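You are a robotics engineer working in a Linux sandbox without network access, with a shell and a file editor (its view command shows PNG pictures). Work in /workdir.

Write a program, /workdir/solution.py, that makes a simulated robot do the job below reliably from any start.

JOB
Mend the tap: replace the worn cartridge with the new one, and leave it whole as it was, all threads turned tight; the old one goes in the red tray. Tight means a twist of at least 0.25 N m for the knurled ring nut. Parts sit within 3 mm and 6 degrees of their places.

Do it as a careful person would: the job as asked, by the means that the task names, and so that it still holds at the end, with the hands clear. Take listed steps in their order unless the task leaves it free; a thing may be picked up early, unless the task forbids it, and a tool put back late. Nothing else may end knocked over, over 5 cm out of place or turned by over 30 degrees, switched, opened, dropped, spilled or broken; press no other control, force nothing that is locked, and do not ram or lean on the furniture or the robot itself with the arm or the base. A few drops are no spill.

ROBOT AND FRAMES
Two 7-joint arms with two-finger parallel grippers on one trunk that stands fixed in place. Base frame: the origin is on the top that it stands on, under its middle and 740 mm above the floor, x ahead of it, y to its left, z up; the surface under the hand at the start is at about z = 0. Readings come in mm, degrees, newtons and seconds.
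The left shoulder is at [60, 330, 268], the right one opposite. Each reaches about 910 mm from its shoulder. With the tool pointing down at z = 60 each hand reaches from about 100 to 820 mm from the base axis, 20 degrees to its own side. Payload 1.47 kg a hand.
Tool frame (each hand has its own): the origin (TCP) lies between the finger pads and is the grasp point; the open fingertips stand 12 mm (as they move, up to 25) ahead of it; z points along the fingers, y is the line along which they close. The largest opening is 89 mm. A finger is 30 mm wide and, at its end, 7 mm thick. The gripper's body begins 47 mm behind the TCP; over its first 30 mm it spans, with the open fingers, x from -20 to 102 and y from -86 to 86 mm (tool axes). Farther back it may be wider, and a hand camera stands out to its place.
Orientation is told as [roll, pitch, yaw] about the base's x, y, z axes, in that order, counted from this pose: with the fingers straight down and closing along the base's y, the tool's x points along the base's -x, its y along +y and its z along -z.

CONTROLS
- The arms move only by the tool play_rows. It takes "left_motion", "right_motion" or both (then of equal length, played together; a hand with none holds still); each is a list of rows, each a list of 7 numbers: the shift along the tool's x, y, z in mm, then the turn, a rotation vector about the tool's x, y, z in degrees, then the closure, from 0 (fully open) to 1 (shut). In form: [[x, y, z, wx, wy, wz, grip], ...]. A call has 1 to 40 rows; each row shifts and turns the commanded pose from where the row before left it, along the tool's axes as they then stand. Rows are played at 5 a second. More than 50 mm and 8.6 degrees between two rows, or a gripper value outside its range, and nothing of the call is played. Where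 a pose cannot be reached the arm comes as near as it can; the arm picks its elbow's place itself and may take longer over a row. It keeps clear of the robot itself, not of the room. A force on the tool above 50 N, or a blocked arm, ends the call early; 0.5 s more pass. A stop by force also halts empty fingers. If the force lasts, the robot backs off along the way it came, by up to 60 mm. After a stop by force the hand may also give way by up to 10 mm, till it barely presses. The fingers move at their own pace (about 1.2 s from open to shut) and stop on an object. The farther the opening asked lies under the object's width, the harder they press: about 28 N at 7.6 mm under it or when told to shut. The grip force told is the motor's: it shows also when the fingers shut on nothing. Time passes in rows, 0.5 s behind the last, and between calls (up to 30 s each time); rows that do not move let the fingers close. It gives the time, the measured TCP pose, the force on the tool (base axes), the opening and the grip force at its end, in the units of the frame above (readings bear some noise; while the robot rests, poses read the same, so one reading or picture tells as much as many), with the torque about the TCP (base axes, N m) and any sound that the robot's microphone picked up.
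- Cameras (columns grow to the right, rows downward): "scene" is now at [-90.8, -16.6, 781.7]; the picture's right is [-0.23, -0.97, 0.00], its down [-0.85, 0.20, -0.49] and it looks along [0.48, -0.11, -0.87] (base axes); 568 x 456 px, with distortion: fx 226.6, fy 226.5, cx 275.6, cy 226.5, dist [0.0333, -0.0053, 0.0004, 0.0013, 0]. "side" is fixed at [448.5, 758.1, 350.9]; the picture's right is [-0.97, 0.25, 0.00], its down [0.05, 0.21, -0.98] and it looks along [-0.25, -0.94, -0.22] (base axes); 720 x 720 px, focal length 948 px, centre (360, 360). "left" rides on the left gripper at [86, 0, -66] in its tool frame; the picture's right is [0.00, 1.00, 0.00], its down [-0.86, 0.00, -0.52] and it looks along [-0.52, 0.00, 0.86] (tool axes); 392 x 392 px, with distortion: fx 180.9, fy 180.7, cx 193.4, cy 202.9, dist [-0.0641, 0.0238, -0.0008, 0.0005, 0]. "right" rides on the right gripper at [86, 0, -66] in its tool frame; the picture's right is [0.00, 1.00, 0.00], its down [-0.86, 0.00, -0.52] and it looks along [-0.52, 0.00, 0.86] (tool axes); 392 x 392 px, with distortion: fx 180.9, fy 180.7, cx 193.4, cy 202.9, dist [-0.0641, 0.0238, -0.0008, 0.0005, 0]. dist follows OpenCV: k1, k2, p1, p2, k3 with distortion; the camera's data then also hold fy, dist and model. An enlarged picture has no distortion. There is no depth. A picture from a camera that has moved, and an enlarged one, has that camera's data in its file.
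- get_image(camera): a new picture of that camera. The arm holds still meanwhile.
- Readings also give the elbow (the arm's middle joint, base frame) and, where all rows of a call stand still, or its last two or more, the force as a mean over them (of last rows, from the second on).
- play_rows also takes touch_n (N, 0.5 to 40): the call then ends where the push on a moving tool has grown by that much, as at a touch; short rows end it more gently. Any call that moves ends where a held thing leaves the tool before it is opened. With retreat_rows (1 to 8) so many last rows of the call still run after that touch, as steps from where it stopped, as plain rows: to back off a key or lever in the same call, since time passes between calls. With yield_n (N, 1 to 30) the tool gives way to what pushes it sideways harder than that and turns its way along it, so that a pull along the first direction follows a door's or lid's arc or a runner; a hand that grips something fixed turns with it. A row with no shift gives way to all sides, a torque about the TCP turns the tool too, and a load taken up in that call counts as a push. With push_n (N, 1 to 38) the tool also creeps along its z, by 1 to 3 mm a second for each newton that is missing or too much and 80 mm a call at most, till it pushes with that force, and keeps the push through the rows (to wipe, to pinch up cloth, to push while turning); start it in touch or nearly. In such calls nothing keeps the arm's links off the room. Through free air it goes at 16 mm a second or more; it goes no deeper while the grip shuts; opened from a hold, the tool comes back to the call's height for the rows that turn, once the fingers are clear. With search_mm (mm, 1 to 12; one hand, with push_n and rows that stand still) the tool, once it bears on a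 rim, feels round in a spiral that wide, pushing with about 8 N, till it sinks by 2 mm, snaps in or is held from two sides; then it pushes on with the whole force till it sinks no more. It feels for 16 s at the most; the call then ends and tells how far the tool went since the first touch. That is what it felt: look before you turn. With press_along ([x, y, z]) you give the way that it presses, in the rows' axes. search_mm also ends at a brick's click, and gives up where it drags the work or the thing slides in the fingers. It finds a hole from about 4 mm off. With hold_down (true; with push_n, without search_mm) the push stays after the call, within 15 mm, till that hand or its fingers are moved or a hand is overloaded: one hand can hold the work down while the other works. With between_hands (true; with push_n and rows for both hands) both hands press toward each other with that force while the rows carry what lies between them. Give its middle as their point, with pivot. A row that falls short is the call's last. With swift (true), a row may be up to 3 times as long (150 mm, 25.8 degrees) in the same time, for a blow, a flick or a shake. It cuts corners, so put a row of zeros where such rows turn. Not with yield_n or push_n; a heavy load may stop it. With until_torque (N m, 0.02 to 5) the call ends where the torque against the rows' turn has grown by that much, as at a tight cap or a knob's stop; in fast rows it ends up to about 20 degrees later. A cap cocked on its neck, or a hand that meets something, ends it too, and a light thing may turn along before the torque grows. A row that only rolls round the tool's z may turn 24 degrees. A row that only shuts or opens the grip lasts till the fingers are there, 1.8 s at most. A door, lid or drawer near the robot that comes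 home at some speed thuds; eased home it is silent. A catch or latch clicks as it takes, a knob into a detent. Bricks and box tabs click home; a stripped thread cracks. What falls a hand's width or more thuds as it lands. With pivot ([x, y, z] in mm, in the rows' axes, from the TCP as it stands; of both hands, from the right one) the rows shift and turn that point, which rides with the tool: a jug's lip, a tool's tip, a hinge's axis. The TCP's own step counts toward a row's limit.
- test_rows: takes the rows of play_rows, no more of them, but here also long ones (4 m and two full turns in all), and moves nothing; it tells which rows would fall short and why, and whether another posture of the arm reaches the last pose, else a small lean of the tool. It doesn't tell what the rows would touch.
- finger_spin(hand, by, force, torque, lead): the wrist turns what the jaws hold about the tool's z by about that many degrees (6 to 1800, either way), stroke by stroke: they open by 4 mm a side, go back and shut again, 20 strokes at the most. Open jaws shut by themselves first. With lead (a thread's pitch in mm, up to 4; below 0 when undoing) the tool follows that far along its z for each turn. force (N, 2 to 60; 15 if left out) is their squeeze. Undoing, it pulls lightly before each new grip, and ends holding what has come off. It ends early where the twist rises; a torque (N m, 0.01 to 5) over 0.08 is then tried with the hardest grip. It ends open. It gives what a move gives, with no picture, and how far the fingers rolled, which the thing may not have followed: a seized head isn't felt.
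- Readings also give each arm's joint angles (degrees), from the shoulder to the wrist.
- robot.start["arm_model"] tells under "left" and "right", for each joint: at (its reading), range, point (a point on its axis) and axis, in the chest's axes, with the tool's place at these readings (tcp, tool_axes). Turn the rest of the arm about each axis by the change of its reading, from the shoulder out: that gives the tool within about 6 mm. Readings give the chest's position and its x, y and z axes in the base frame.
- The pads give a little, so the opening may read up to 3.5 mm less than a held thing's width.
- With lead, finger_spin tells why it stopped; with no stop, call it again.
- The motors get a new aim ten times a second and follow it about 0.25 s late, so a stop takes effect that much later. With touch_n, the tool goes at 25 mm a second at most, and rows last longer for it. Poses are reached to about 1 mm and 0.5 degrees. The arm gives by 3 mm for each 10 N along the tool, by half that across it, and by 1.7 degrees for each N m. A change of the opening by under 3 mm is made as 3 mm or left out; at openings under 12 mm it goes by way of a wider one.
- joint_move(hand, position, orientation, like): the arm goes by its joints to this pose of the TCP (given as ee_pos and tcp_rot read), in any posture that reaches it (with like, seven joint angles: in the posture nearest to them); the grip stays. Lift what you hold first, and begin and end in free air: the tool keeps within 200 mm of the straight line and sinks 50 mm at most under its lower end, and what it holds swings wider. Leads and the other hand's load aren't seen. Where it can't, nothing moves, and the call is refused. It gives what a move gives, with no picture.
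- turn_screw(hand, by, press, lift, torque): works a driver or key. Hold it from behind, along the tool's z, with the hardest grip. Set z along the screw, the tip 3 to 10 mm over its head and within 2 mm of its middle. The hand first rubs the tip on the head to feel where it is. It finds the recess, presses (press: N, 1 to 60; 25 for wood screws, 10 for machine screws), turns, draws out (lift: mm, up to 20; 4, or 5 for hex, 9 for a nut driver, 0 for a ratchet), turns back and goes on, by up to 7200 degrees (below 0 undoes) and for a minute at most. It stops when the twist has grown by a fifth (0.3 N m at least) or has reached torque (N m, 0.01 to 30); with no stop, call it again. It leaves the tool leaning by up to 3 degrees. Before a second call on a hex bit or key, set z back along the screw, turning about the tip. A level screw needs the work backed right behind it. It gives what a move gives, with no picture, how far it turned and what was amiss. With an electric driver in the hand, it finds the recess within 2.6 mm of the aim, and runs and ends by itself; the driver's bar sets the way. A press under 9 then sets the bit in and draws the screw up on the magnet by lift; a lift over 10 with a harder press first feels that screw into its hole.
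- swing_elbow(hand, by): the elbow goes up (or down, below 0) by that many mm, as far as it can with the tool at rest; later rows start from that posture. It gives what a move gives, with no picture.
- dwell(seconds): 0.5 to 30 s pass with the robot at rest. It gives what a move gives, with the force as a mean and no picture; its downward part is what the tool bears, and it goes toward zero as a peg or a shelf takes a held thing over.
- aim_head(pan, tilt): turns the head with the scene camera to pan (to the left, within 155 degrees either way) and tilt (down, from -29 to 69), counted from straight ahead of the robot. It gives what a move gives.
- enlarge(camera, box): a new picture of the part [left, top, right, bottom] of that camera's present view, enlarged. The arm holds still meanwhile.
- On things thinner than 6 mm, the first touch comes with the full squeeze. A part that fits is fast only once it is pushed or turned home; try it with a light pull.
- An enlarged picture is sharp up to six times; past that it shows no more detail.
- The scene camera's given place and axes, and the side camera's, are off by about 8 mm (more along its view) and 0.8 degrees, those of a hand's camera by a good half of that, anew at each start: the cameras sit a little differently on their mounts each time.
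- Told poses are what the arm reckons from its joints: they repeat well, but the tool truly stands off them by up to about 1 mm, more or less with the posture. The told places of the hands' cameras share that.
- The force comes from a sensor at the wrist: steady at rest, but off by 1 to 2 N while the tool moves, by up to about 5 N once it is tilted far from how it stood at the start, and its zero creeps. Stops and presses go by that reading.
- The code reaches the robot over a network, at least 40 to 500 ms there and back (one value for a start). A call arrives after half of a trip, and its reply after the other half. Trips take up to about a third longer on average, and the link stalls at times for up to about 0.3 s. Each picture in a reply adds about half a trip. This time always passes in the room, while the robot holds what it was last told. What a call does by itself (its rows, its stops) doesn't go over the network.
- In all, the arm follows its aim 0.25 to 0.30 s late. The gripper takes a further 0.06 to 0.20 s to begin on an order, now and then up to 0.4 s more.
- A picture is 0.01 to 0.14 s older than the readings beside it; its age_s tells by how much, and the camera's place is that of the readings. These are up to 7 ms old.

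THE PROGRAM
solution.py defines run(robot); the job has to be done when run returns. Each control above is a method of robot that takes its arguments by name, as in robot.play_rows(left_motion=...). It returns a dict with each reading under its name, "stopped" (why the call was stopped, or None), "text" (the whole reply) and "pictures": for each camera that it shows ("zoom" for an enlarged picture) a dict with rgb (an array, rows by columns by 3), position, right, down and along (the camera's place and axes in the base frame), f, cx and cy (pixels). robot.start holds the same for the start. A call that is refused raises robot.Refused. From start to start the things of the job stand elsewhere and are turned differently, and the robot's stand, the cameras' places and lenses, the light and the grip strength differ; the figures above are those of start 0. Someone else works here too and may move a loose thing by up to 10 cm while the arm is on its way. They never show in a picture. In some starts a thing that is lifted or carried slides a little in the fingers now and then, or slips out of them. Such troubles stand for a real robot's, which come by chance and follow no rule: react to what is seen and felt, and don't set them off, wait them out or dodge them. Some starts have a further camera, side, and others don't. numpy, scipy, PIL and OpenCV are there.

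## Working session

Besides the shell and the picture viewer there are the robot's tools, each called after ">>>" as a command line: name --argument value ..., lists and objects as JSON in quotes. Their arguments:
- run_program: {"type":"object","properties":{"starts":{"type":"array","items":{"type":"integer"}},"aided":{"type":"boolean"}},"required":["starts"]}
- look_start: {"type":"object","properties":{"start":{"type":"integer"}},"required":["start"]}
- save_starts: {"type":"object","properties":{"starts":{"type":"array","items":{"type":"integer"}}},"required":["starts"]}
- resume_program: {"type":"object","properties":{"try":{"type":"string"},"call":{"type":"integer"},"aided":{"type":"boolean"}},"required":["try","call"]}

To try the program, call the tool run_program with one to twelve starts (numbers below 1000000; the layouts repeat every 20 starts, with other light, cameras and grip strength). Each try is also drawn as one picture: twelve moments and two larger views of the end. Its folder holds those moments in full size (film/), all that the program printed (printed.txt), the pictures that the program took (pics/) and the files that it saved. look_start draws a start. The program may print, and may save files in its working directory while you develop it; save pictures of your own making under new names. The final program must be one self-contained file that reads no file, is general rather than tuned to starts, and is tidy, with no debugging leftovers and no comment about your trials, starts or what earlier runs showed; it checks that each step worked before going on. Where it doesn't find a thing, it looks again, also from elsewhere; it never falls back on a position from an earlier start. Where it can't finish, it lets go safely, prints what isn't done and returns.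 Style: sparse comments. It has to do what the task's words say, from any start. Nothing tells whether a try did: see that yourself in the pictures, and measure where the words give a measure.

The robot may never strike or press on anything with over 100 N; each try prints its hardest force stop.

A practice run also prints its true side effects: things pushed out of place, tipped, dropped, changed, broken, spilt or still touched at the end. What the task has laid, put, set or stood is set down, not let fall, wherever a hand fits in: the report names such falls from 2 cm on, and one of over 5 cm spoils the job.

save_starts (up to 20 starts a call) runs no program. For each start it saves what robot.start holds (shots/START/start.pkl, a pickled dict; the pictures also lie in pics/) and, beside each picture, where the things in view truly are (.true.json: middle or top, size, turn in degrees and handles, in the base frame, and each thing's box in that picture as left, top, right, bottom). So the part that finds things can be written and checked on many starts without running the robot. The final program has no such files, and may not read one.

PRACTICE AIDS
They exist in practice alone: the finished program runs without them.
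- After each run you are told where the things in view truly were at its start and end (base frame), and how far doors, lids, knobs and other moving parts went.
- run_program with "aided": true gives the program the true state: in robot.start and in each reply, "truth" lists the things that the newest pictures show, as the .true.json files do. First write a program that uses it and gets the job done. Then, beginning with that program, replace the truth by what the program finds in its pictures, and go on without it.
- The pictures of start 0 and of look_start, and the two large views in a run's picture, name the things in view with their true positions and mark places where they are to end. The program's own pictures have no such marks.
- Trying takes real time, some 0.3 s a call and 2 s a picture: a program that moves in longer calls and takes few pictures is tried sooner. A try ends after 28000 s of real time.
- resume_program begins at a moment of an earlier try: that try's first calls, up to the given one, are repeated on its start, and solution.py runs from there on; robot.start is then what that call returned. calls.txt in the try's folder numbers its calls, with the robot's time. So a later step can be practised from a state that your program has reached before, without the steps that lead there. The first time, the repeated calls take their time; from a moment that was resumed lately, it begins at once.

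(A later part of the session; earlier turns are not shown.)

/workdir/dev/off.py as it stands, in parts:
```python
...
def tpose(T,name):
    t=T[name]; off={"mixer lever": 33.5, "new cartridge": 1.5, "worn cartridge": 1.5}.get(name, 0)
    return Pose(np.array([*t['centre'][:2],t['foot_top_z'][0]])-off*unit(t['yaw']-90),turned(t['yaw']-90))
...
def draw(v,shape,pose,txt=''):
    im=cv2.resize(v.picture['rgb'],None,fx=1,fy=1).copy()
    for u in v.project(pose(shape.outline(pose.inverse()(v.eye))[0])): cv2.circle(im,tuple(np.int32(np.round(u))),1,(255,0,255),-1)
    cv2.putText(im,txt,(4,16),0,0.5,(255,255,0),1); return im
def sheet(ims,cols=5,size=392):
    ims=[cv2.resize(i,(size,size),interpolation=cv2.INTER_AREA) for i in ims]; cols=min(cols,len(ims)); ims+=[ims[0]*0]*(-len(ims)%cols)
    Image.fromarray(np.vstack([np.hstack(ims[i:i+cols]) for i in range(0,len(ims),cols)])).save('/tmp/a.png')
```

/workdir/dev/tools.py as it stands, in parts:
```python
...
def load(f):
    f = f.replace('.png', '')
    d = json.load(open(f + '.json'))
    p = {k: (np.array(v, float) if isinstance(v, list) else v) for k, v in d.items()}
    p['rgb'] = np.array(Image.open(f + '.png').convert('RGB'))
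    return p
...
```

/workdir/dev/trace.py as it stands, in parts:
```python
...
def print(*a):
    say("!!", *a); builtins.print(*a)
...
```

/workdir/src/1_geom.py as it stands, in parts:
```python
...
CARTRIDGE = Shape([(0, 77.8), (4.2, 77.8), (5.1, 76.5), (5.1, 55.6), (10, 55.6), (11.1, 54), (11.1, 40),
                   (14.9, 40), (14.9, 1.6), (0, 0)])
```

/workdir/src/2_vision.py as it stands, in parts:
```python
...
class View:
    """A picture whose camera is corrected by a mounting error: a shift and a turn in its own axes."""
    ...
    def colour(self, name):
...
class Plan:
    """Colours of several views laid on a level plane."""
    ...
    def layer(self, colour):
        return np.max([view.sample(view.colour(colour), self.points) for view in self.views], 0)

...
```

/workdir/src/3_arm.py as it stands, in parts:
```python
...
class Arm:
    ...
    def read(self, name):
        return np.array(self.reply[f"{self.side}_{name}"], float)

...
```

View /tmp/a.png

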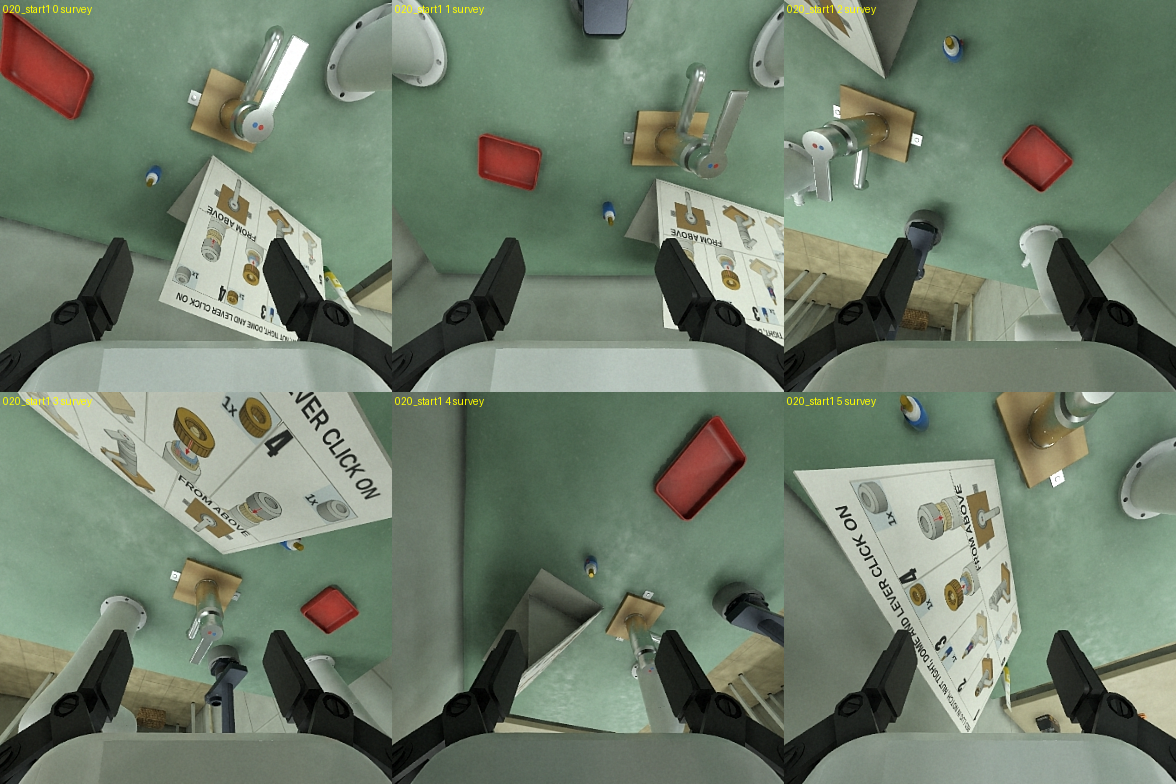

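```bash
cd /workdir && grep -v test_rows runs/020_start7/log.txt | grep -B3 -A1 "passed its limit" | grep -v "^!!" | cut -c1-260 | head -24; echo == 4; sed -n '/left the tool/,$p' runs/020_start4/log.txt | grep -v test_rows | cut -c1-250 | head -48
```

```text
      approach RAISED NoRoom('the hand has no room') #409 t=458 at [ 420.3 -107.8  199.7  129.7   -0.1] F=[0.3 0.3 0. ] w=40.5 []
      approach RAISED NoRoom('the hand has no room') #442 t=458 at [ 420.3 -107.8  199.7  129.7   -0.1] F=[0.3 0.3 0. ] w=40.5 []
      approach RAISED NoRoom('the hand has no room') #475 t=458 at [ 420.3 -107.8  199.7  129.7   -0.1] F=[0.3 0.3 0. ] w=40.5 []
   #478 play_rows ['stops so far: 1, the hardest at 64 N', 'stopped in row 7 (left hand): the force on the tool passed its limit at 64 N (the readings are from after the stop); the commanded pose is now the measured one']
      approach RAISED Mishap('stopped in row 7 (left hand): the force on the tool passed its limit at 64 N (the readings are from after the stop); the commanded pose is now the measured one') #478 t=480 at [539.2 -30.1 300.9 159.4   3.1] F=[-0.2  1.3 -1.1] w=4
   #479 play_rows ['stops so far: 1, the hardest at 64 N']
--
      approach RAISED NoRoom('the hand has no room') #757 t=593 at [ 374.8 -128.   200.7  124.7    0. ] F=[0.3 0.3 0.2] w=40.5 []
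      approach RAISED NoRoom('the hand has no room') #790 t=593 at [ 374.8 -128.   200.7  124.7    0. ] F=[0.3 0.3 0.2] w=40.5 []
   #792 play_rows ['stops so far: 1, the hardest at 64 N']
   #793 play_rows ['stops so far: 2, the hardest at 74 N', 'stopped in row 9 (left hand): the force on the tool passed its limit at 74 N (the readings are from after the stop); the commanded pose is now the measured one']
      approach RAISED Mishap('stopped in row 9 (left hand): the force on the tool passed its limit at 74 N (the readings are from after the stop); the commanded pose is now the measured one') #793 t=649 at [538.5 -28.2 303.1 161.5   3.2] F=[-0.2  0.4 -0.3] w=4
   #794 play_rows ['stops so far: 2, the hardest at 74 N']
--
      approach RAISED NoRoom('the hand has no room') #911 t=746 at [ 560.  -103.7  290.8  109.2    0.1] F=[0.7 0.2 0.5] w=40.5 []
      approach RAISED NoRoom('the hand has no room') #944 t=746 at [ 560.  -103.7  290.8  109.2    0.1] F=[0.7 0.2 0.5] w=40.5 []
   #946 play_rows ['stops so far: 2, the hardest at 74 N']
   #947 play_rows ['stops so far: 3, the hardest at 74 N', 'stopped in row 8 (left hand): the force on the tool passed its limit at 59 N (the readings are from after the stop); the commanded pose is now the measured one']
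      approach RAISED Mishap('stopped in row 8 (left hand): the force on the tool passed its limit at 59 N (the readings are from after the stop); the commanded pose is now the measured one') #947 t=766 at [568.   77.5 306.8 129.9   2. ] F=[1.3 0.7 0.4] w=40.5
   #948 play_rows ['stops so far: 3, the hardest at 74 N']
--
      approach RAISED NoRoom('the hand has no room') #1239 t=935 at [492.1 660.9 200.2 127.4   0.1] F=[0.8 0.2 0.6] w=40.5 []
      approach RAISED NoRoom('the hand has no room') #1272 t=935 at [492.1 660.9 200.2 127.4   0.1] F=[0.8 0.2 0.6] w=40.5 []
   #1274 play_rows ['stops so far: 3, the hardest at 74 N']
== 4
   #157 play_rows ['heard: thud', 'stopped in row 7 (left hand): the held thing left the tool; the commanded pose is now the measured one']
    approach RAISED Mishap('stopped in row 7 (left hand): the held thing left the tool; the commanded pose is now the measured one') #157 t=262 at [240.6 -76.1 113.1 114.2  -0.4] F=[0.1 0.1 0.2] w=33.6 []
!! ring nut: stopped in row 7 (left hand): the held thing left the tool; the commanded pose is now the measured one
      release ring nut #159 t=267 at [240.6 -76.2 113.2 114.2  -0.3] F=[0.1 0.1 0.2] w=63.3 
    free_hand  #160 t=268 at [240.3 -76.2 205.4 114.2  -0.3] F=[ 0.   0.3 -0.3] w=63.3 
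      approach ring nut [240.7 -76.  200.  114.    0. ] strain 0 room 92 q [ 51.7  -2.7  14.2 124.7   0.8  58.3  -0.3] 
        approach ring nut [245.3 -67.1 200.   25.    0. ] strain -90 room 93 q [ 52.5  -4.2  12.2 126.5   1.2  57.7 -90.7] 
      identify ring nut at [245.3 -67.1   0. ] [0.44, 0.46, 0.81, 0.32] -> ring nut (array([246.5, -71.7,   8.9]), 180, 0) TILTED [247.0, -72.0, 9.0] 180 yaw 5.0 z [0.0, 18.0] 
    search ring nut {'name': 'knurled ring nut', 'centre': [247.0, -72.0, 9.0], 'size': [44.0, 44.0, 18.0], 'yaw': 5.0, 'tilt': 180, 'foot_top_z': [0.0, 18.0]} 
        approach ring nut [246.5 -71.7  28.  105.2   0. ] strain -10 room 25 q [ 48.8   7.9  16.2 133.2  -3.2  39.3  -7.5] 
        sight ring nut [0.78] [246.5 -72.   17.8] -179.8 TILTED [247.0, -72.0, 9.0] 180 yaw 5.0 z [0.0, 18.0] 
      grasp ring nut #177 t=293 at [246.6 -72.1  28.3 105.2   0. ] F=[ 0.2 -0.3  0.3] w=44.8 
        approach ring nut [ 240.2 -125.1   28.4  111.6    0. ] strain -0 room 46 q [ 54.   12.4  15.  121.2  -4.8  47.    3.4] 
        release ring nut #186 t=313 at [ 240.5 -125.5   28.3  111.5   -0.1] F=[0.3 0.4 0. ] w=63.3 
        sight ring nut [0.77] [ 240.8 -125.2   17.9] -173.5 TILTED [241.0, -125.0, 9.0] 180 yaw 11.0 z [0.0, 18.0] 
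        approach ring nut [ 240.7 -125.2   28.   111.5    0. ] strain -0 room 45 q [ 53.4  15.4  15.4 123.1  -6.1  41.8   4.2] 
        sight ring nut [0.79] [ 240.7 -125.5   17.9] -173.5 TILTED [241.0, -125.0, 9.0] 180 yaw 11.0 z [0.0, 18.0] 
      grasp ring nut #195 t=324 at [ 240.2 -125.4   27.8  111.5    0.3] F=[ 0.4 -0.3  0.3] w=44.8 
        approach ring nut [ 239.5 -124.9   27.8  111.6    0.4] strain 0 room 46 q [ 52.3  12.1  16.7 122.   -4.8  46.2   3.4] 
        release ring nut #204 t=343 at [ 239.3 -125.3   27.7  111.5    0.3] F=[0.4 0.2 0.6] w=63.3 
        sight ring nut [0.77] [ 239.4 -125.1   17.9] -173.5 TILTED [239.0, -125.0, 9.0] 180 yaw 11.0 z [0.0, 18.0] 
        approach ring nut [ 239.3 -125.    28.   111.5    0. ] strain -0 room 46 q [ 52.1  15.5  16.9 123.3  -6.7  41.7   4.8] 
        sight ring nut [0.79] [ 239.3 -125.1   17.9] -173.5 TILTED [239.0, -125.0, 9.0] 180 yaw 11.0 z [0.0, 18.0] 
      grasp ring nut #215 t=358 at [ 239.1 -125.5   28.5  111.7   -0.1] F=[ 0.5 -0.2  0.2] w=44.8 
        approach ring nut [ 239.8 -125.3   28.5  111.6    0. ] strain 0 room 46 q [ 51.   12.4  18.1 121.5  -5.2  46.8   3.9] 
        release ring nut #223 t=376 at [ 239.5 -125.9   28.2  111.7    0. ] F=[0.1 0.1 0.2] w=63.3 
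        sight ring nut [0.78] [ 239.6 -125.7   17.9] -173.5 TILTED [240.0, -126.0, 9.0] 180 yaw 11.0 z [0.0, 18.0] 
        approach ring nut [ 239.6 -125.7   28.   111.6    0. ] strain 0 room 46 q [ 50.9  15.8  18.2 122.8  -7.2  42.4   5.4] 
        sight ring nut [0.78] [ 239.5 -125.7   17.9] -173.5 TILTED [240.0, -126.0, 9.0] 180 yaw 11.0 z [0.0, 18.0] 
      grasp ring nut #232 t=387 at [ 239.5 -125.3   27.6  111.7    0. ] F=[ 0.5 -0.4  0.4] w=44.8 
        approach ring nut [ 240.  -124.6   27.6  111.6    0. ] strain -0 room 46 q [ 49.6  12.5  19.3 121.7  -5.6  46.7   4. ] 
        release ring nut #241 t=406 at [ 240.3 -124.3   27.8  111.7    0. ] F=[0.1 0.1 0.1] w=63.3 
        sight ring nut [0.78] [ 240.7 -124.9   17.9] -173.5 TILTED [241.0, -125.0, 9.0] 180 yaw 11.0 z [0.0, 18.0] 
        approach ring nut [ 240.6 -124.9   28.   111.6    0. ] strain -0 room 45 q [ 49.5  15.8  19.3 122.9  -7.6  42.4   5.4] 
        sight ring nut [0.79] [ 240.5 -124.9   17.9] -173.5 TILTED [241.0, -125.0, 9.0] 180 yaw 11.0 z [0.0, 18.0] 
      grasp ring nut #252 t=420 at [ 240.3 -124.8   28.   111.7    0. ] F=[0.  0.  0.6] w=44.8 
        approach ring nut [ 239.8 -124.9   28.   111.6    0. ] strain 0 room 46 q [ 48.8  12.6  20.5 121.4  -6.3  47.2   4.8] 
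        release ring nut #260 t=438 at [ 239.7 -125.4   28.1  111.7   -0.1] F=[0.  0.2 0.3] w=63.3 
        sight ring nut [0.78] [ 239.7 -125.7   17.9] -173.5 TILTED [240.0, -126.0, 9.0] 180 yaw 12.0 z [0.0, 18.0] 
        approach ring nut [ 239.7 -125.7   28.   111.7    0. ] strain 0 room 46 q [ 48.7  15.9  20.4 122.9  -8.4  42.5   6.2] 
        sight ring nut [0.79] [ 239.7 -125.8   17.9] -173.5 TILTED [240.0, -126.0, 9.0] 180 yaw 12.0 z [0.0, 18.0] 
      grasp ring nut #271 t=452 at [ 239.7 -125.7   27.7  111.7   -0.3] F=[ 0.  -0.2  0.4] w=44.8 
        approach ring nut [ 239.8 -124.9   27.8  111.6   -0.2] strain 0 room 46 q [ 47.3  12.9  21.7 121.3  -6.1  47.2   4.5] 
        release ring nut #279 t=470 at [ 240.2 -125.    28.   111.7   -0.3] F=[ 0.1 -0.2  0.6] w=63.3 
        sight ring nut [0.78] [ 240.2 -125.2   17.9] -173.5 TILTED [240.0, -125.0, 99.0] 180 yaw 12.0 z [90.0, 108.0] 
    retrieve RAISED Mishap('it will not stand') #281 t=472 at [ 239.  -124.7   88.1  111.7   -0.2] F=[ 0.  -0.2  0.3] w=63.3 [0.78]
!! ring nut: it will not stand
    free_hand  #283 t=476 at [ 238.8 -125.4  204.8  111.7   -0.3] F=[-0.2 -0.1 -0.1] w=63.3 
```

```bash
cd /workdir && python3 - <<'E'
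exec(open('/workdir/dev/off.py').read())
ims=[]
for r in (0,2,7,8):
    L=pickle.load(open(f'/workdir/runs/020_start{r}/log.pkl','rb'))
    vs=[View(l['pic'],L[-1]['error'],L[-1]['green']) for l in L if l['kind']=='get_image'][:30]
    Plan.XS=np.arange(-300,900,4); Plan.YS=np.arange(-700,900,4)
    P=Plan(vs,0); lay=P.layer('table')
    tap=L[-1]['tap'][0]
    sel=(abs(P.YS-(tap[1]-350))<60); col=lay[:,sel].mean(1); xs=P.XS[col>0.5]
    sel=(abs(P.XS-(tap[0]+100))<40); row=lay[sel].mean(0); ys=P.YS[row>0.5]
    print(r,tap,'x',xs.min()-tap[0],xs.max()-tap[0],'y',ys.min()-tap[1],ys.max()-tap[1])
    ims.append(np.uint8(np.dstack([lay[::-1,::-1]]*3)*255))
sheet(ims,4,300)
E
```

```text
0 [319.9  49.8   0. ] x -415.8946422846523 464.1053577153477 y -597.7814168979377 846.2185831020623
2 [170.1 200.2   0. ] x -382.07684099264134 465.92315900735866 y -700.1870784688347 695.8129215311653
7 [169.6 150.4   0. ] x -393.57590292196744 462.42409707803256 y -698.3980560611078 745.6019439388922
8 [270.4 249.6   0. ] x -494.4483547223697 465.5516452776303 y -701.5980611433449 646.4019388566551
```

```bash
cd /workdir && grep -c test_rows runs/020_start4/log.txt; grep test_rows runs/020_start4/log.txt | head -5 | cut -c1-250;  sed -n '/will not stand/,$p' runs/020_start4/log.txt | grep -v test_rows | cut -c1-250 | sed -n '4,32p'; sed -n '/^survey/,$p' runs/020_start4/log.txt | grep "approach lever\|approach dome" | cut -c1-100
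```

```text
0
      approach ring nut [ 240.2 -125.1  200.   111.6    0. ] strain 0 room 135 q [ 45.6   6.   23.6 115.1  -3.   59.4   1.8] 
        approach ring nut [ 238.9 -119.5  200.    21.7    0. ] strain -90 room 112 q [ 40.5   5.2  28.7 116.3  -3.1  59.5 -87.7] 
      identify ring nut at [ 238.9 -119.5    0. ] [0.42, 0.47, 0.81, 0.37] -> ring nut (array([ 239.9, -124.9,    8.9]), 180, -8) TILTED [240.0, -125.0, 99.0] 180 yaw 12.0 z [90.0, 108.0] 
    search ring nut {'name': 'knurled ring nut', 'centre': [240.0, -125.0, 99.0], 'size': [44.0, 44.0, 18.0], 'yaw': 12.0, 'tilt': 180, 'foot_top_z': [90.0, 108.0]} 
        approach ring nut [ 239.9 -124.9   28.   112.4    0. ] strain 1 room 46 q [ 45.7  16.7  23.4 122.3  -9.8  43.2   7.5] 
        sight ring nut [0.78] [ 240.1 -125.2   17.8] 172.4 TILTED [240.0, -125.0, 99.0] 180 yaw 12.0 z [90.0, 108.0] 
      grasp ring nut #301 t=502 at [ 240.1 -124.9   28.   112.5    0.3] F=[-0.1  0.   0.6] w=45.1 
   #304 play_rows ['stopped in row 1 (left hand): the held thing left the tool; the commanded pose is now the measured one']
        approach RAISED Mishap('stopped in row 1 (left hand): the held thing left the tool; the commanded pose is now the measured one') #304 t=510 at [ 240.  -125.2   70.8  112.5    0.4] F=[-0.2  0.3  0.2] w=0.0 []
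!! ring nut: stopped in row 1 (left hand): the held thing left the tool; the commanded pose is now the measured one
      release ring nut #306 t=515 at [ 239.9 -125.1   70.6  112.6    0.3] F=[-0.2  0.   0.1] w=63.6 
    free_hand  #307 t=518 at [ 240.2 -124.5  205.9  112.6    0.4] F=[0.  0.1 0.2] w=63.6 
      approach ring nut [ 239.9 -125.4  200.   111.6    0. ] strain 0 room 135 q [ 43.3   5.8  25.8 115.3  -2.7  59.4   1.9] 
        approach ring nut [ 231.1 -124.   200.    20.6    0. ] strain -90 room 105 q [ 38.9   5.2  31.2 116.4  -3.1  59.1 -88. ] 
      identify ring nut at [ 231.1 -124.     0. ] [0.43, 0.48, 0.82, 0.36] -> ring nut (array([ 232.4, -129.1,    8.9]), 180, -7) TILTED [233.0, -129.0, 9.0] 180 yaw 12.0 z [0.0, 18.0] 
    search ring nut {'name': 'knurled ring nut', 'centre': [233.0, -129.0, 9.0], 'size': [44.0, 44.0, 18.0], 'yaw': 12.0, 'tilt': 180, 'foot_top_z': [0.0, 18.0]} 
        approach ring nut [ 238.  -122.3   27.5   50.6   58. ] strain -61 room 4 q [  24.6   20.9   25.2  131.    74.1   51.1 -142.6] 
   #321 play_rows ['the left wrist leant on something, up to 10 N']
   #322 play_rows ['the left wrist leant on something, up to 9 N']
   #323 play_rows ['the left wrist leant on something, up to 21 N']
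   #324 play_rows ['the left wrist leant on something, up to 29 N']
      grasp RAISED Mishap('the arm fell short') #324 t=543 at [ 240.4 -124.7   30.4   50.3   58.2] F=[ 0.3 -0.4  0.3] w=63.6 []
!! ring nut: the arm fell short
   #325 play_rows ['the left wrist leant on something, up to 28 N']
   #326 play_rows ['the left wrist leant on something, up to 42 N', 'hardest press of base, trunk or arm so far: 32 N', 'stops so far: 1', 'stopped in row 2 (left hand): the arm was blocked; the commanded pose is now the measured one']
    free_hand RAISED Mishap('stopped in row 2 (left hand): the arm was blocked; the commanded pose is now the measured one') #326 t=547 at [ 237.  -123.2   32.8   50.9   58.2] F=[ 0.1 -0.2  0.3] w=63.6 []
!! ring nut: stopped in row 2 (left hand): the arm was blocked; the commanded pose is now the measured one
   #327 play_rows ['hardest press of base, trunk or arm so far: 32 N', 'stops so far: 1']
   #328 play_rows ['hardest press of base, trunk or arm so far: 32 N', 'stops so far: 1']
      approach lever [320.   50.3 167.  180.    0. ] strain 47 room 83 q [ 47.1 -16.6   0.1 134.2   
    approach lever [364.7 199.5  23.1 156.9   0.1] strain 0 room 29 q [ 41.  -16.8 -18.4 154.3  -8.2
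      approach dome [320.   50.3 131.  135.    0. ] strain 2 room 72 q [ 50.8 -14.5  -3.8 138.4  -0.
    approach dome [439.  150.2  26.4 154.7   0.1] strain 0 room 25 q [ 41.    0.2 -15.8 137.    0.2 
```

```bash
cd /workdir && for r in 3 5 6 8 9; do echo == $r; grep -E "snug|press |check_seat|RAISED|heard: (snap|crack|thud)|find_lug|\[[0-9]+s\]" runs/020_start$r/log.txt | cut -c1-150 | grep -v "transfer\|sight"; done | head -70; python3 - <<'E'
exec(open('/workdir/dev/off.py').read())
ims=[]
for r in (0,7):
    L=pickle.load(open(f'/workdir/runs/020_start{r}/log.pkl','rb'))
    for l in [l for l in L if l['tag'].endswith('identify')][:2]:
        v=View(l['pic'],l['error'],l['green']); p=tpose(l['T'],'new cartridge')
        ims.append(draw(v,CARTRIDGE,p)); ims.append(np.uint8(np.dstack([v.colour('blue')]*3)*255))
sheet(ims,4,280)
E
```

```text
== 3
  calibrate  error [ 3.6 -2.5 -0.1  0.1  0.  -0.2] tap [170.3 149.6   0. ] 179.8 [ 0.3 -0.4] [32s]
survey  #48 t=72 at [171.  149.4 250.2 121.4  -0.1] F=[-0.4 -0.1  0.1] w=88.9 [56s]
    find_lug new cartridge err [ 0.6 -0.5  0. ] 0.0deg 
    bear  to 148.9 dF [-0.9  1.2  6.3] #247 t=458 at [169.4 150.2 148.8 -29.1   0. ] F=[-1.3  0.9  5.9] w=22.0 [26s]
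    press new cartridge #264 t=488 at [170.8 149.4 194.  -28.6  -0.2] F=[-0.2  0.  -0.2] w=40.7 [21s]
    check_seat new cartridge #269 t=493 at [169.7 149.3 204.5   0.    0. ] F=[-0.1 -0.5 -0.3] w=40.7 
    snug  True T 0.66 #349 t=670 at [170.1 149.9 131.2  80.7   0.1] F=[-0.2 -1.1 -0.3] w=43.6 [35s]
    check_seat ring nut #352 t=674 at [169.7 149.5 205.5  80.1   0.2] F=[-1.1 -0.4 -0.4] w=63.4 
    bear  to 130.9 dF [-4.5  3.6 17.7] #387 t=737 at [170.9 148.9 132.1 120.1   0.1] F=[-4.9  3.1 17.5] w=50.4 [26s]
   #401 play_rows ['heard: snap']
    press dome #404 t=767 at [170.5 148.5 172.9 120.1   0.4] F=[-0.4 -0.6 -0.2] w=69.8 [20s]
    check_seat dome #406 t=769 at [170.1 148.8 204.8 120.1   0.5] F=[-0.4 -1.1  0.2] w=69.8 
    bear  to 168.0 dF [-3.6  6.  18.2] #435 t=819 at [171.5 149.6 169.2 178.4   0.4] F=[-4.4  4.6 17.1] w=41.8 [16s]
   #449 play_rows ['heard: snap']
    press lever #451 t=848 at [170.4 148.4 206.  178.5   0.2] F=[-0.3 -1.1 -0.6] w=60.1 [18s]
    check_seat lever #453 t=849 at [170.4 148.3 204.8 178.5   0.2] F=[-0.1 -0.7 -0.3] w=60.1 
== 5
  calibrate  error [ 0.3 -3.4 -2.7 -0.6 -0.2 -0.1] tap [170.5 149.9   0. ] 179.2 [ 0.5 -0.1] [25s]
survey  #50 t=61 at [170.5 150.7 250.4 122.3  -0.2] F=[-0.1  0.1 -0.2] w=88.9 [47s]
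    find_lug new cartridge err [-0.3 -0.3  0. ] -1.0deg 
    bear  to 149.0 dF [-1.3  0.2  7.8] #245 t=359 at [171.  150.2 149.1  27.6   0.1] F=[-1.4  0.2  7.2] w=22.1 [22s]
    press new cartridge #261 t=382 at [171.6 147.8 194.9  27.7   0.2] F=[ 0.   0.2 -0.1] w=40.3 [16s]
    check_seat new cartridge #266 t=385 at [170.6 149.8 205.6   0.    0.1] F=[ 0.2 -0.2 -0.1] w=40.3 
    snug  True T 0.21 #334 t=519 at [170.  149.5 131.4  85.1   0.1] F=[-0.5  0.3  0.3] w=43.7 
    check_seat ring nut #337 t=522 at [169.5 150.  205.5  84.1   0.2] F=[ 0.4 -0.2 -0.4] w=63.2 
   #364 play_rows ['heard: snap']
    press dome #371 t=571 at [170.3 150.1 173.6 119.9   0. ] F=[ 0.5  0.1 -0.5] w=70.5 
    check_seat dome #373 t=572 at [170.2 150.  205.1 119.9   0.1] F=[ 0.5  0.1 -0.4] w=70.5 
   #411 play_rows ['heard: snap']
    press lever #414 t=630 at [170.3 150.4 206.4 178.8   0.1] F=[ 0.3  0.4 -0.2] w=60.1 [17s]
    check_seat lever #416 t=631 at [170.1 150.8 205.  178.8   0. ] F=[ 0.4  0.4 -0.3] w=60.1 
== 6
  calibrate  error [ 3.2 -1.5 -4.1  0.1  0.2  0.1] tap [220.1 149.9   0. ] 179.5 [ 0.1 -0.1] [24s]
survey  #50 t=59 at [219.2 150.1 250.1 131.3  -0.2] F=[-0.1 -0.6 -0.2] w=88.8 [46s]
    find_lug new cartridge err [-0.1 -0.3  0. ] 0.0deg 
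    bear  to 149.1 dF [0.7 0.9 6.5] #249 t=363 at [219.5 150.2 149.2  14.1  -0.4] F=[ 1.5 -0.2  5.6] w=21.1 [22s]
    press new cartridge #263 t=384 at [220.9 147.9 195.1  14.1  -0.3] F=[ 0.6 -0.7 -0.4] w=40.7 [16s]
    check_seat new cartridge #268 t=387 at [219.3 150.5 205.4   0.1   0.2] F=[ 0.5 -1.2 -0.6] w=40.7 
    snug  True T 0.25 #365 t=546 at [220.  150.  131.2  81.4  -0.4] F=[-0.3 -1.  -0.6] w=43.5 [49s]
    check_seat ring nut #368 t=550 at [219.5 150.2 205.4  80.9  -0.4] F=[ 0.8 -1.1 -0.4] w=63.1 
    bear  to 131.0 dF [-4.2  4.4 16.7] #402 t=595 at [220.7 149.5 132.1 135.1   0.6] F=[-3.7  3.2 15.9] w=52.4 [18s]
   #415 play_rows ['heard: snap']
    press dome #417 t=618 at [220.6 149.6 172.4 134.8   0.3] F=[ 0.3 -0.6 -0.3] w=70.4 [16s]
    check_seat dome #419 t=619 at [220.2 149.2 205.4 134.8   0.4] F=[ 0.7 -0.9 -0.5] w=70.4 
   #464 play_rows ['heard: snap']
    press lever #466 t=681 at [219.2 150.  206.  177.9   0.1] F=[ 0.4 -0.7 -0.3] w=60.8 [17s]
    check_seat lever #468 t=682 at [219.1 150.  204.8 177.9   0.1] F=[ 0.2 -0.7 -0.1] w=60.8 
== 8
  calibrate  error [-0.6  4.8 -3.  -0.7 -0.1 -0.2] tap [270.4 249.6   0. ] 179.7 [ 0.4 -0.4] [25s]
survey  #53 t=60 at [270.8 250.2 250.5 155.4   0.1] F=[0.1 0.1 0.4] w=88.8 [46s]
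    find_lug new cartridge err [ 0.4 -1.1  0. ] 0.0deg 
    bear  to 149.1 dF [ 0.1 -0.6  6.4] #255 t=364 at [270.  249.9 149.3  28.9  -0.2] F=[-0.2 -0.4  6.8] w=22.1 [20s]
    press new cartridge #269 t=384 at [271.4 249.6 194.7  29.3  -0.5] F=[-0.5  0.3  0.9] w=40.7 
    check_seat new cartridge #274 t=386 at [270.4 249.3 205.2  14.9  -0.2] F=[-0.5  0.3  1. ] w=40.7 
    snug  True T 0.37 #362 t=531 at [269.9 249.8 131.6 113.6   0.1] F=[-0.6  0.1  0.7] w=43.7 [41s]
    check_seat ring nut #365 t=534 at [269.4 249.7 205.3 113.    0.1] F=[-0.8  0.4  0.7] w=63.2 
   #405 play_rows ['heard: snap']
    press dome #408 t=594 at [271.2 250.4 173.  165.1   0.2] F=[-0.8  0.2  0.4] w=69.5 [17s]
    check_seat dome #410 t=596 at [271.6 250.1 204.9 165.1   0.4] F=[-0.8  0.4  0.5] w=69.5 
   #452 play_rows ['heard: snap']
    press lever #454 t=656 at [270.5 249.3 206.1 178.7   0.3] F=[-0.7  0.   0.9] w=60.5 
    check_seat lever #456 t=657 at [270.2 249.6 204.9 178.6   0.3] F=[-0.8  0.2  1. ] w=60.5 
== 9
  calibrate  error [  2.3  -0.3 -10.1  -0.1  -0.2  -0.2] tap [320.8 149.8   0. ] 179.9 [ 0.8 -0.2] [22s]
survey  #46 t=56 at [321.  149.7 249.9 144.2  -0.1] F=[ 0.1  0.  -0.2] w=88.8 [45s]
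    find_lug new cartridge err [ 1.2 -0.2  0. ] 0.0deg 
    bear  to 148.5 dF [ 0.  -0.4  3.4] #276 t=427 at [320.9 150.1 148.4   0.1   0.1] F=[-0.1 -0.5  3.2] w=21.9 [20s]
    press new cartridge #291 t=449 at [321.6 150.8 194.7  -0.3  -0.6] F=[ 0.  -0.2  0.1] w=40.8 [15s]
    check_seat new cartridge #296 t=452 at [320.5 149.9 204.8  14.9   0. ] F=[ 0.1 -0.2  0.4] w=40.8 
```

View /tmp/a.png

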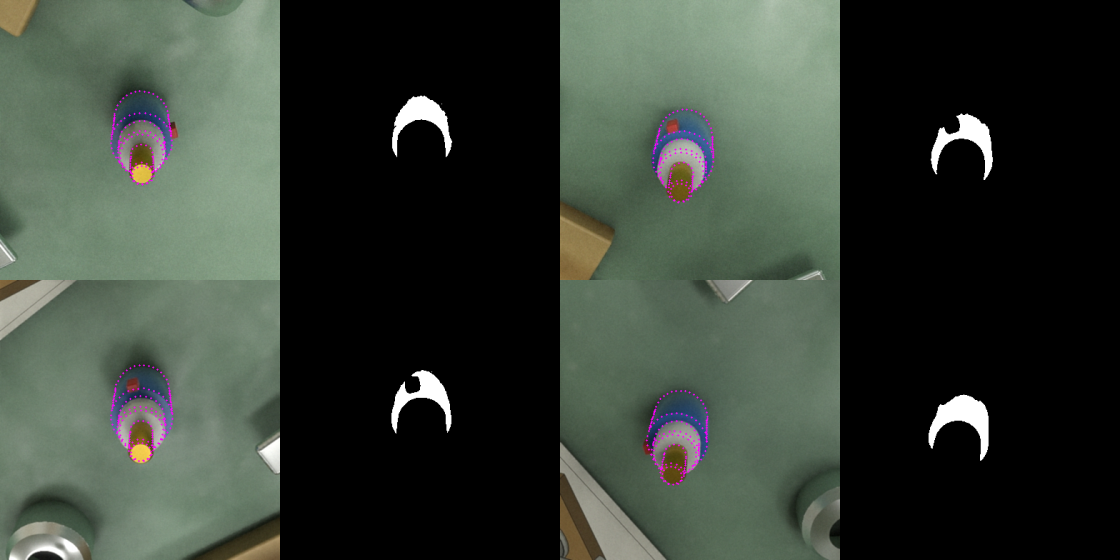

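```bash
cd /workdir && python3 - <<'E'
import pickle,numpy as np
np.set_printoptions(precision=1,suppress=True)
S=pickle.load(open('shots/0/start.pkl','rb')); M=S['arm_model']['left']
print(M.keys() if isinstance(M,dict) else type(M))
tcp=np.array(M['tcp']); 
for j in M['joints']: print(j['at'],j['range'],np.array(j['point'])-tcp,np.round(j['axis'],2))
E
grep -h -A6 "not held as" runs/020_start9/log.txt | cut -c1-200 | head -12;  grep -B5 -m1 "not held as" runs/020_start9/log.txt | cut -c1-200
```

```text
dict_keys(['at', 'range', 'point', 'axis', 'slides', 'tcp', 'tool_axes'])
  take RAISED Mishap('it is not held as it should be') #304 t=466 at [463.9   0.1  24.4 141.    0. ] F=[ 0.1 -0.1  0.3] w=0.0 [0.91]
!! ring nut: it is not held as it should be
      release ring nut #306 t=471 at [464.    0.5  24.  141.    0.1] F=[0.  0.1 0.3] w=63.2 
    free_hand  #307 t=473 at [463.7   0.3 204.9 141.    0.1] F=[-0.1 -0.1  0.3] w=63.2 
      approach ring nut [464.2   0.  200.  140.8   0. ] strain 0 room 27 q [ 43.7  11.3  -4.8 107.8   1.1  60.9  -0.5] 
      approach ring nut [496.  -20.  200.  141.2   0. ] strain 0 room 35 q [42.9 18.2 -4.7 98.3  1.6 63.5 -1.3] 
        approach ring nut [508.9 -31.1 200.   51.2   0. ] strain -90 room 65 q [ 34.4  21.7   5.3  93.3  -2.2  65.  -88.6] 
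      identify ring nut at [508.9 -31.1   0. ] [0.35, 0.44, 0.88, 0.32] -> ring nut (array([513.7, -37.9,   8.9]), 0, 0) err [ 1.7 -0.9  0. ] 
    check_seat new cartridge #296 t=452 at [320.5 149.9 204.8  14.9   0. ] F=[ 0.1 -0.2  0.4] w=40.8 
transfer new cartridge #296 t=452 at [320.5 149.9 204.8  14.9   0. ] F=[ 0.1 -0.2  0.4] w=40.8 [74s]
      approach ring nut [464.    0.1  24.1 140.9   0. ] strain 0 room 26 q [ 44.9  20.6  -6.  115.7   3.   43.9  -1.8] 
      sight ring nut [0.91] [464.   -0.    0.1] 140.9 err [ 1.  -0.   0.1] 
    grasp ring nut #304 t=466 at [463.9   0.1  24.4 141.    0. ] F=[ 0.1 -0.1  0.3] w=0.0 
  take RAISED Mishap('it is not held as it should be') #304 t=466 at [463.9   0.1  24.4 141.    0. ] F=[ 0.1 -0.1  0.3] w=0.0 [0.91]Traceback (most recent call last):
  File "<stdin>", line 6, in <module>
KeyError: 'joints'
```

View /workdir/runs/020_start4/film.png

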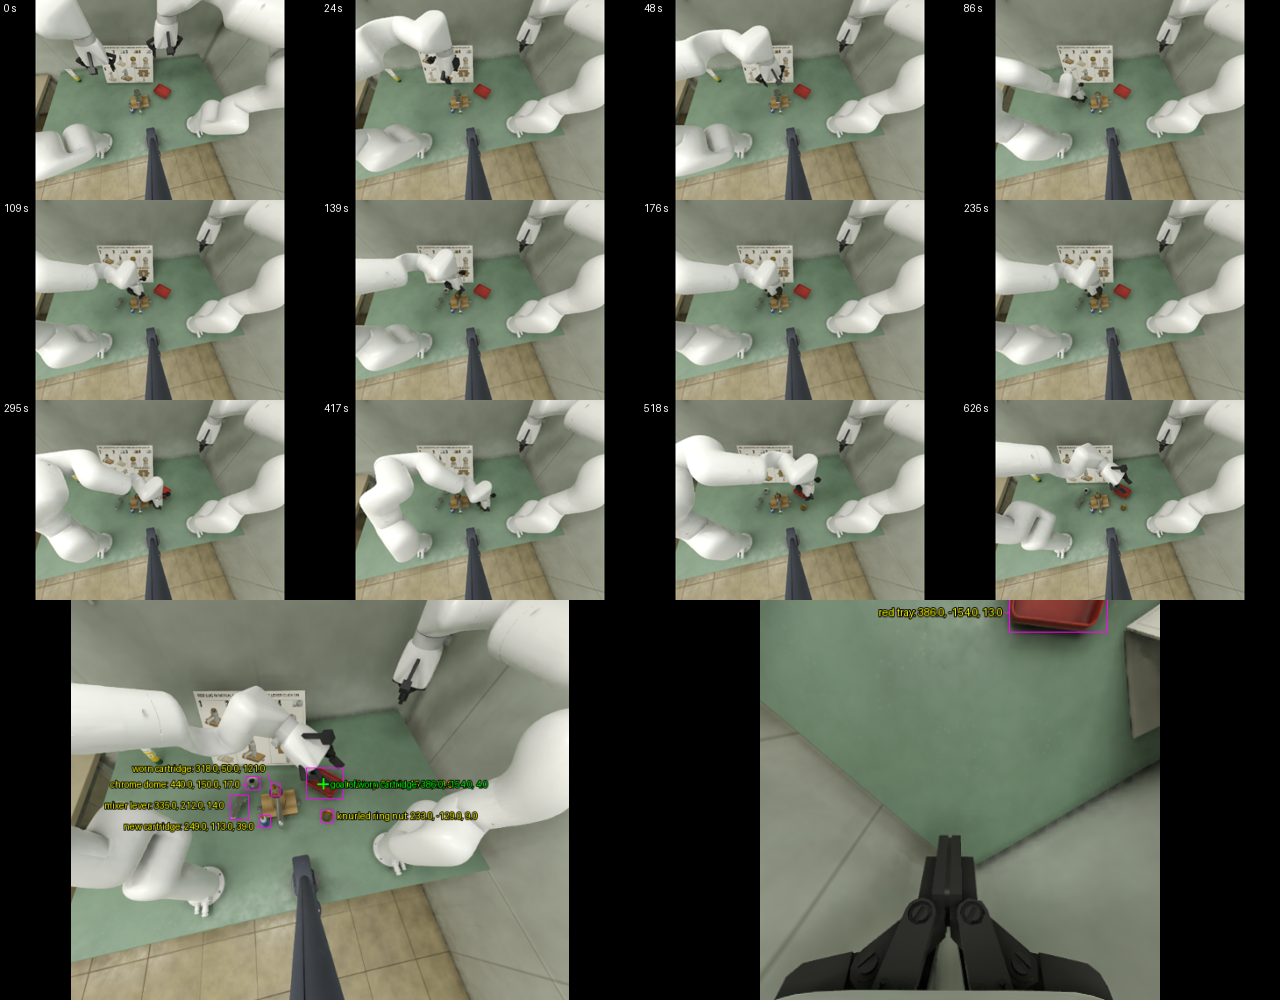

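```bash
cd /workdir && python3 - <<'E'
import pickle,numpy as np
np.set_printoptions(precision=2,suppress=True)
S=pickle.load(open('shots/0/start.pkl','rb')); M=S['arm_model']['left']
tcp=np.array(M['tcp']); print(tcp, M['tool_axes'])
for a,r,p,x in zip(M['at'],M['range'],M['point'],M['axis']): print(a,r,np.array(p)-tcp,np.round(x,2))
E
```

```text
[359.  155.8  75.6] [[-1.0, -0.0014, 0.0009], [-0.0014, 1.0, -0.0007], [-0.0009, -0.0007, -1.0]]
63.03 [-175.0, 175.0] [-299.   174.2  -75.6] [ 0.  0. -1.]
-28.91 [-116.0, 118.0] [-299.   174.2  -75.6] [0.89 0.45 0.  ]
-24.77 [-175.0, 175.0] [-363.2  300.4  180.9] [ 0.22 -0.43 -0.88]
122.22 [-3.0, 181.0] [-324.7  273.2  204. ] [ 0.64  0.74 -0.2 ]
-11.67 [-175.0, 175.0] [-56.1  51.2 246.9] [-0.74  0.67  0.1 ]
84.54 [-95.0, 178.0] [-56.1  51.2 246.9] [ 0.67  0.74 -0.  ]
-137.75 [-175.0, 175.0] [  0.1   0.1 149.8] [0. 0. 1.]
```

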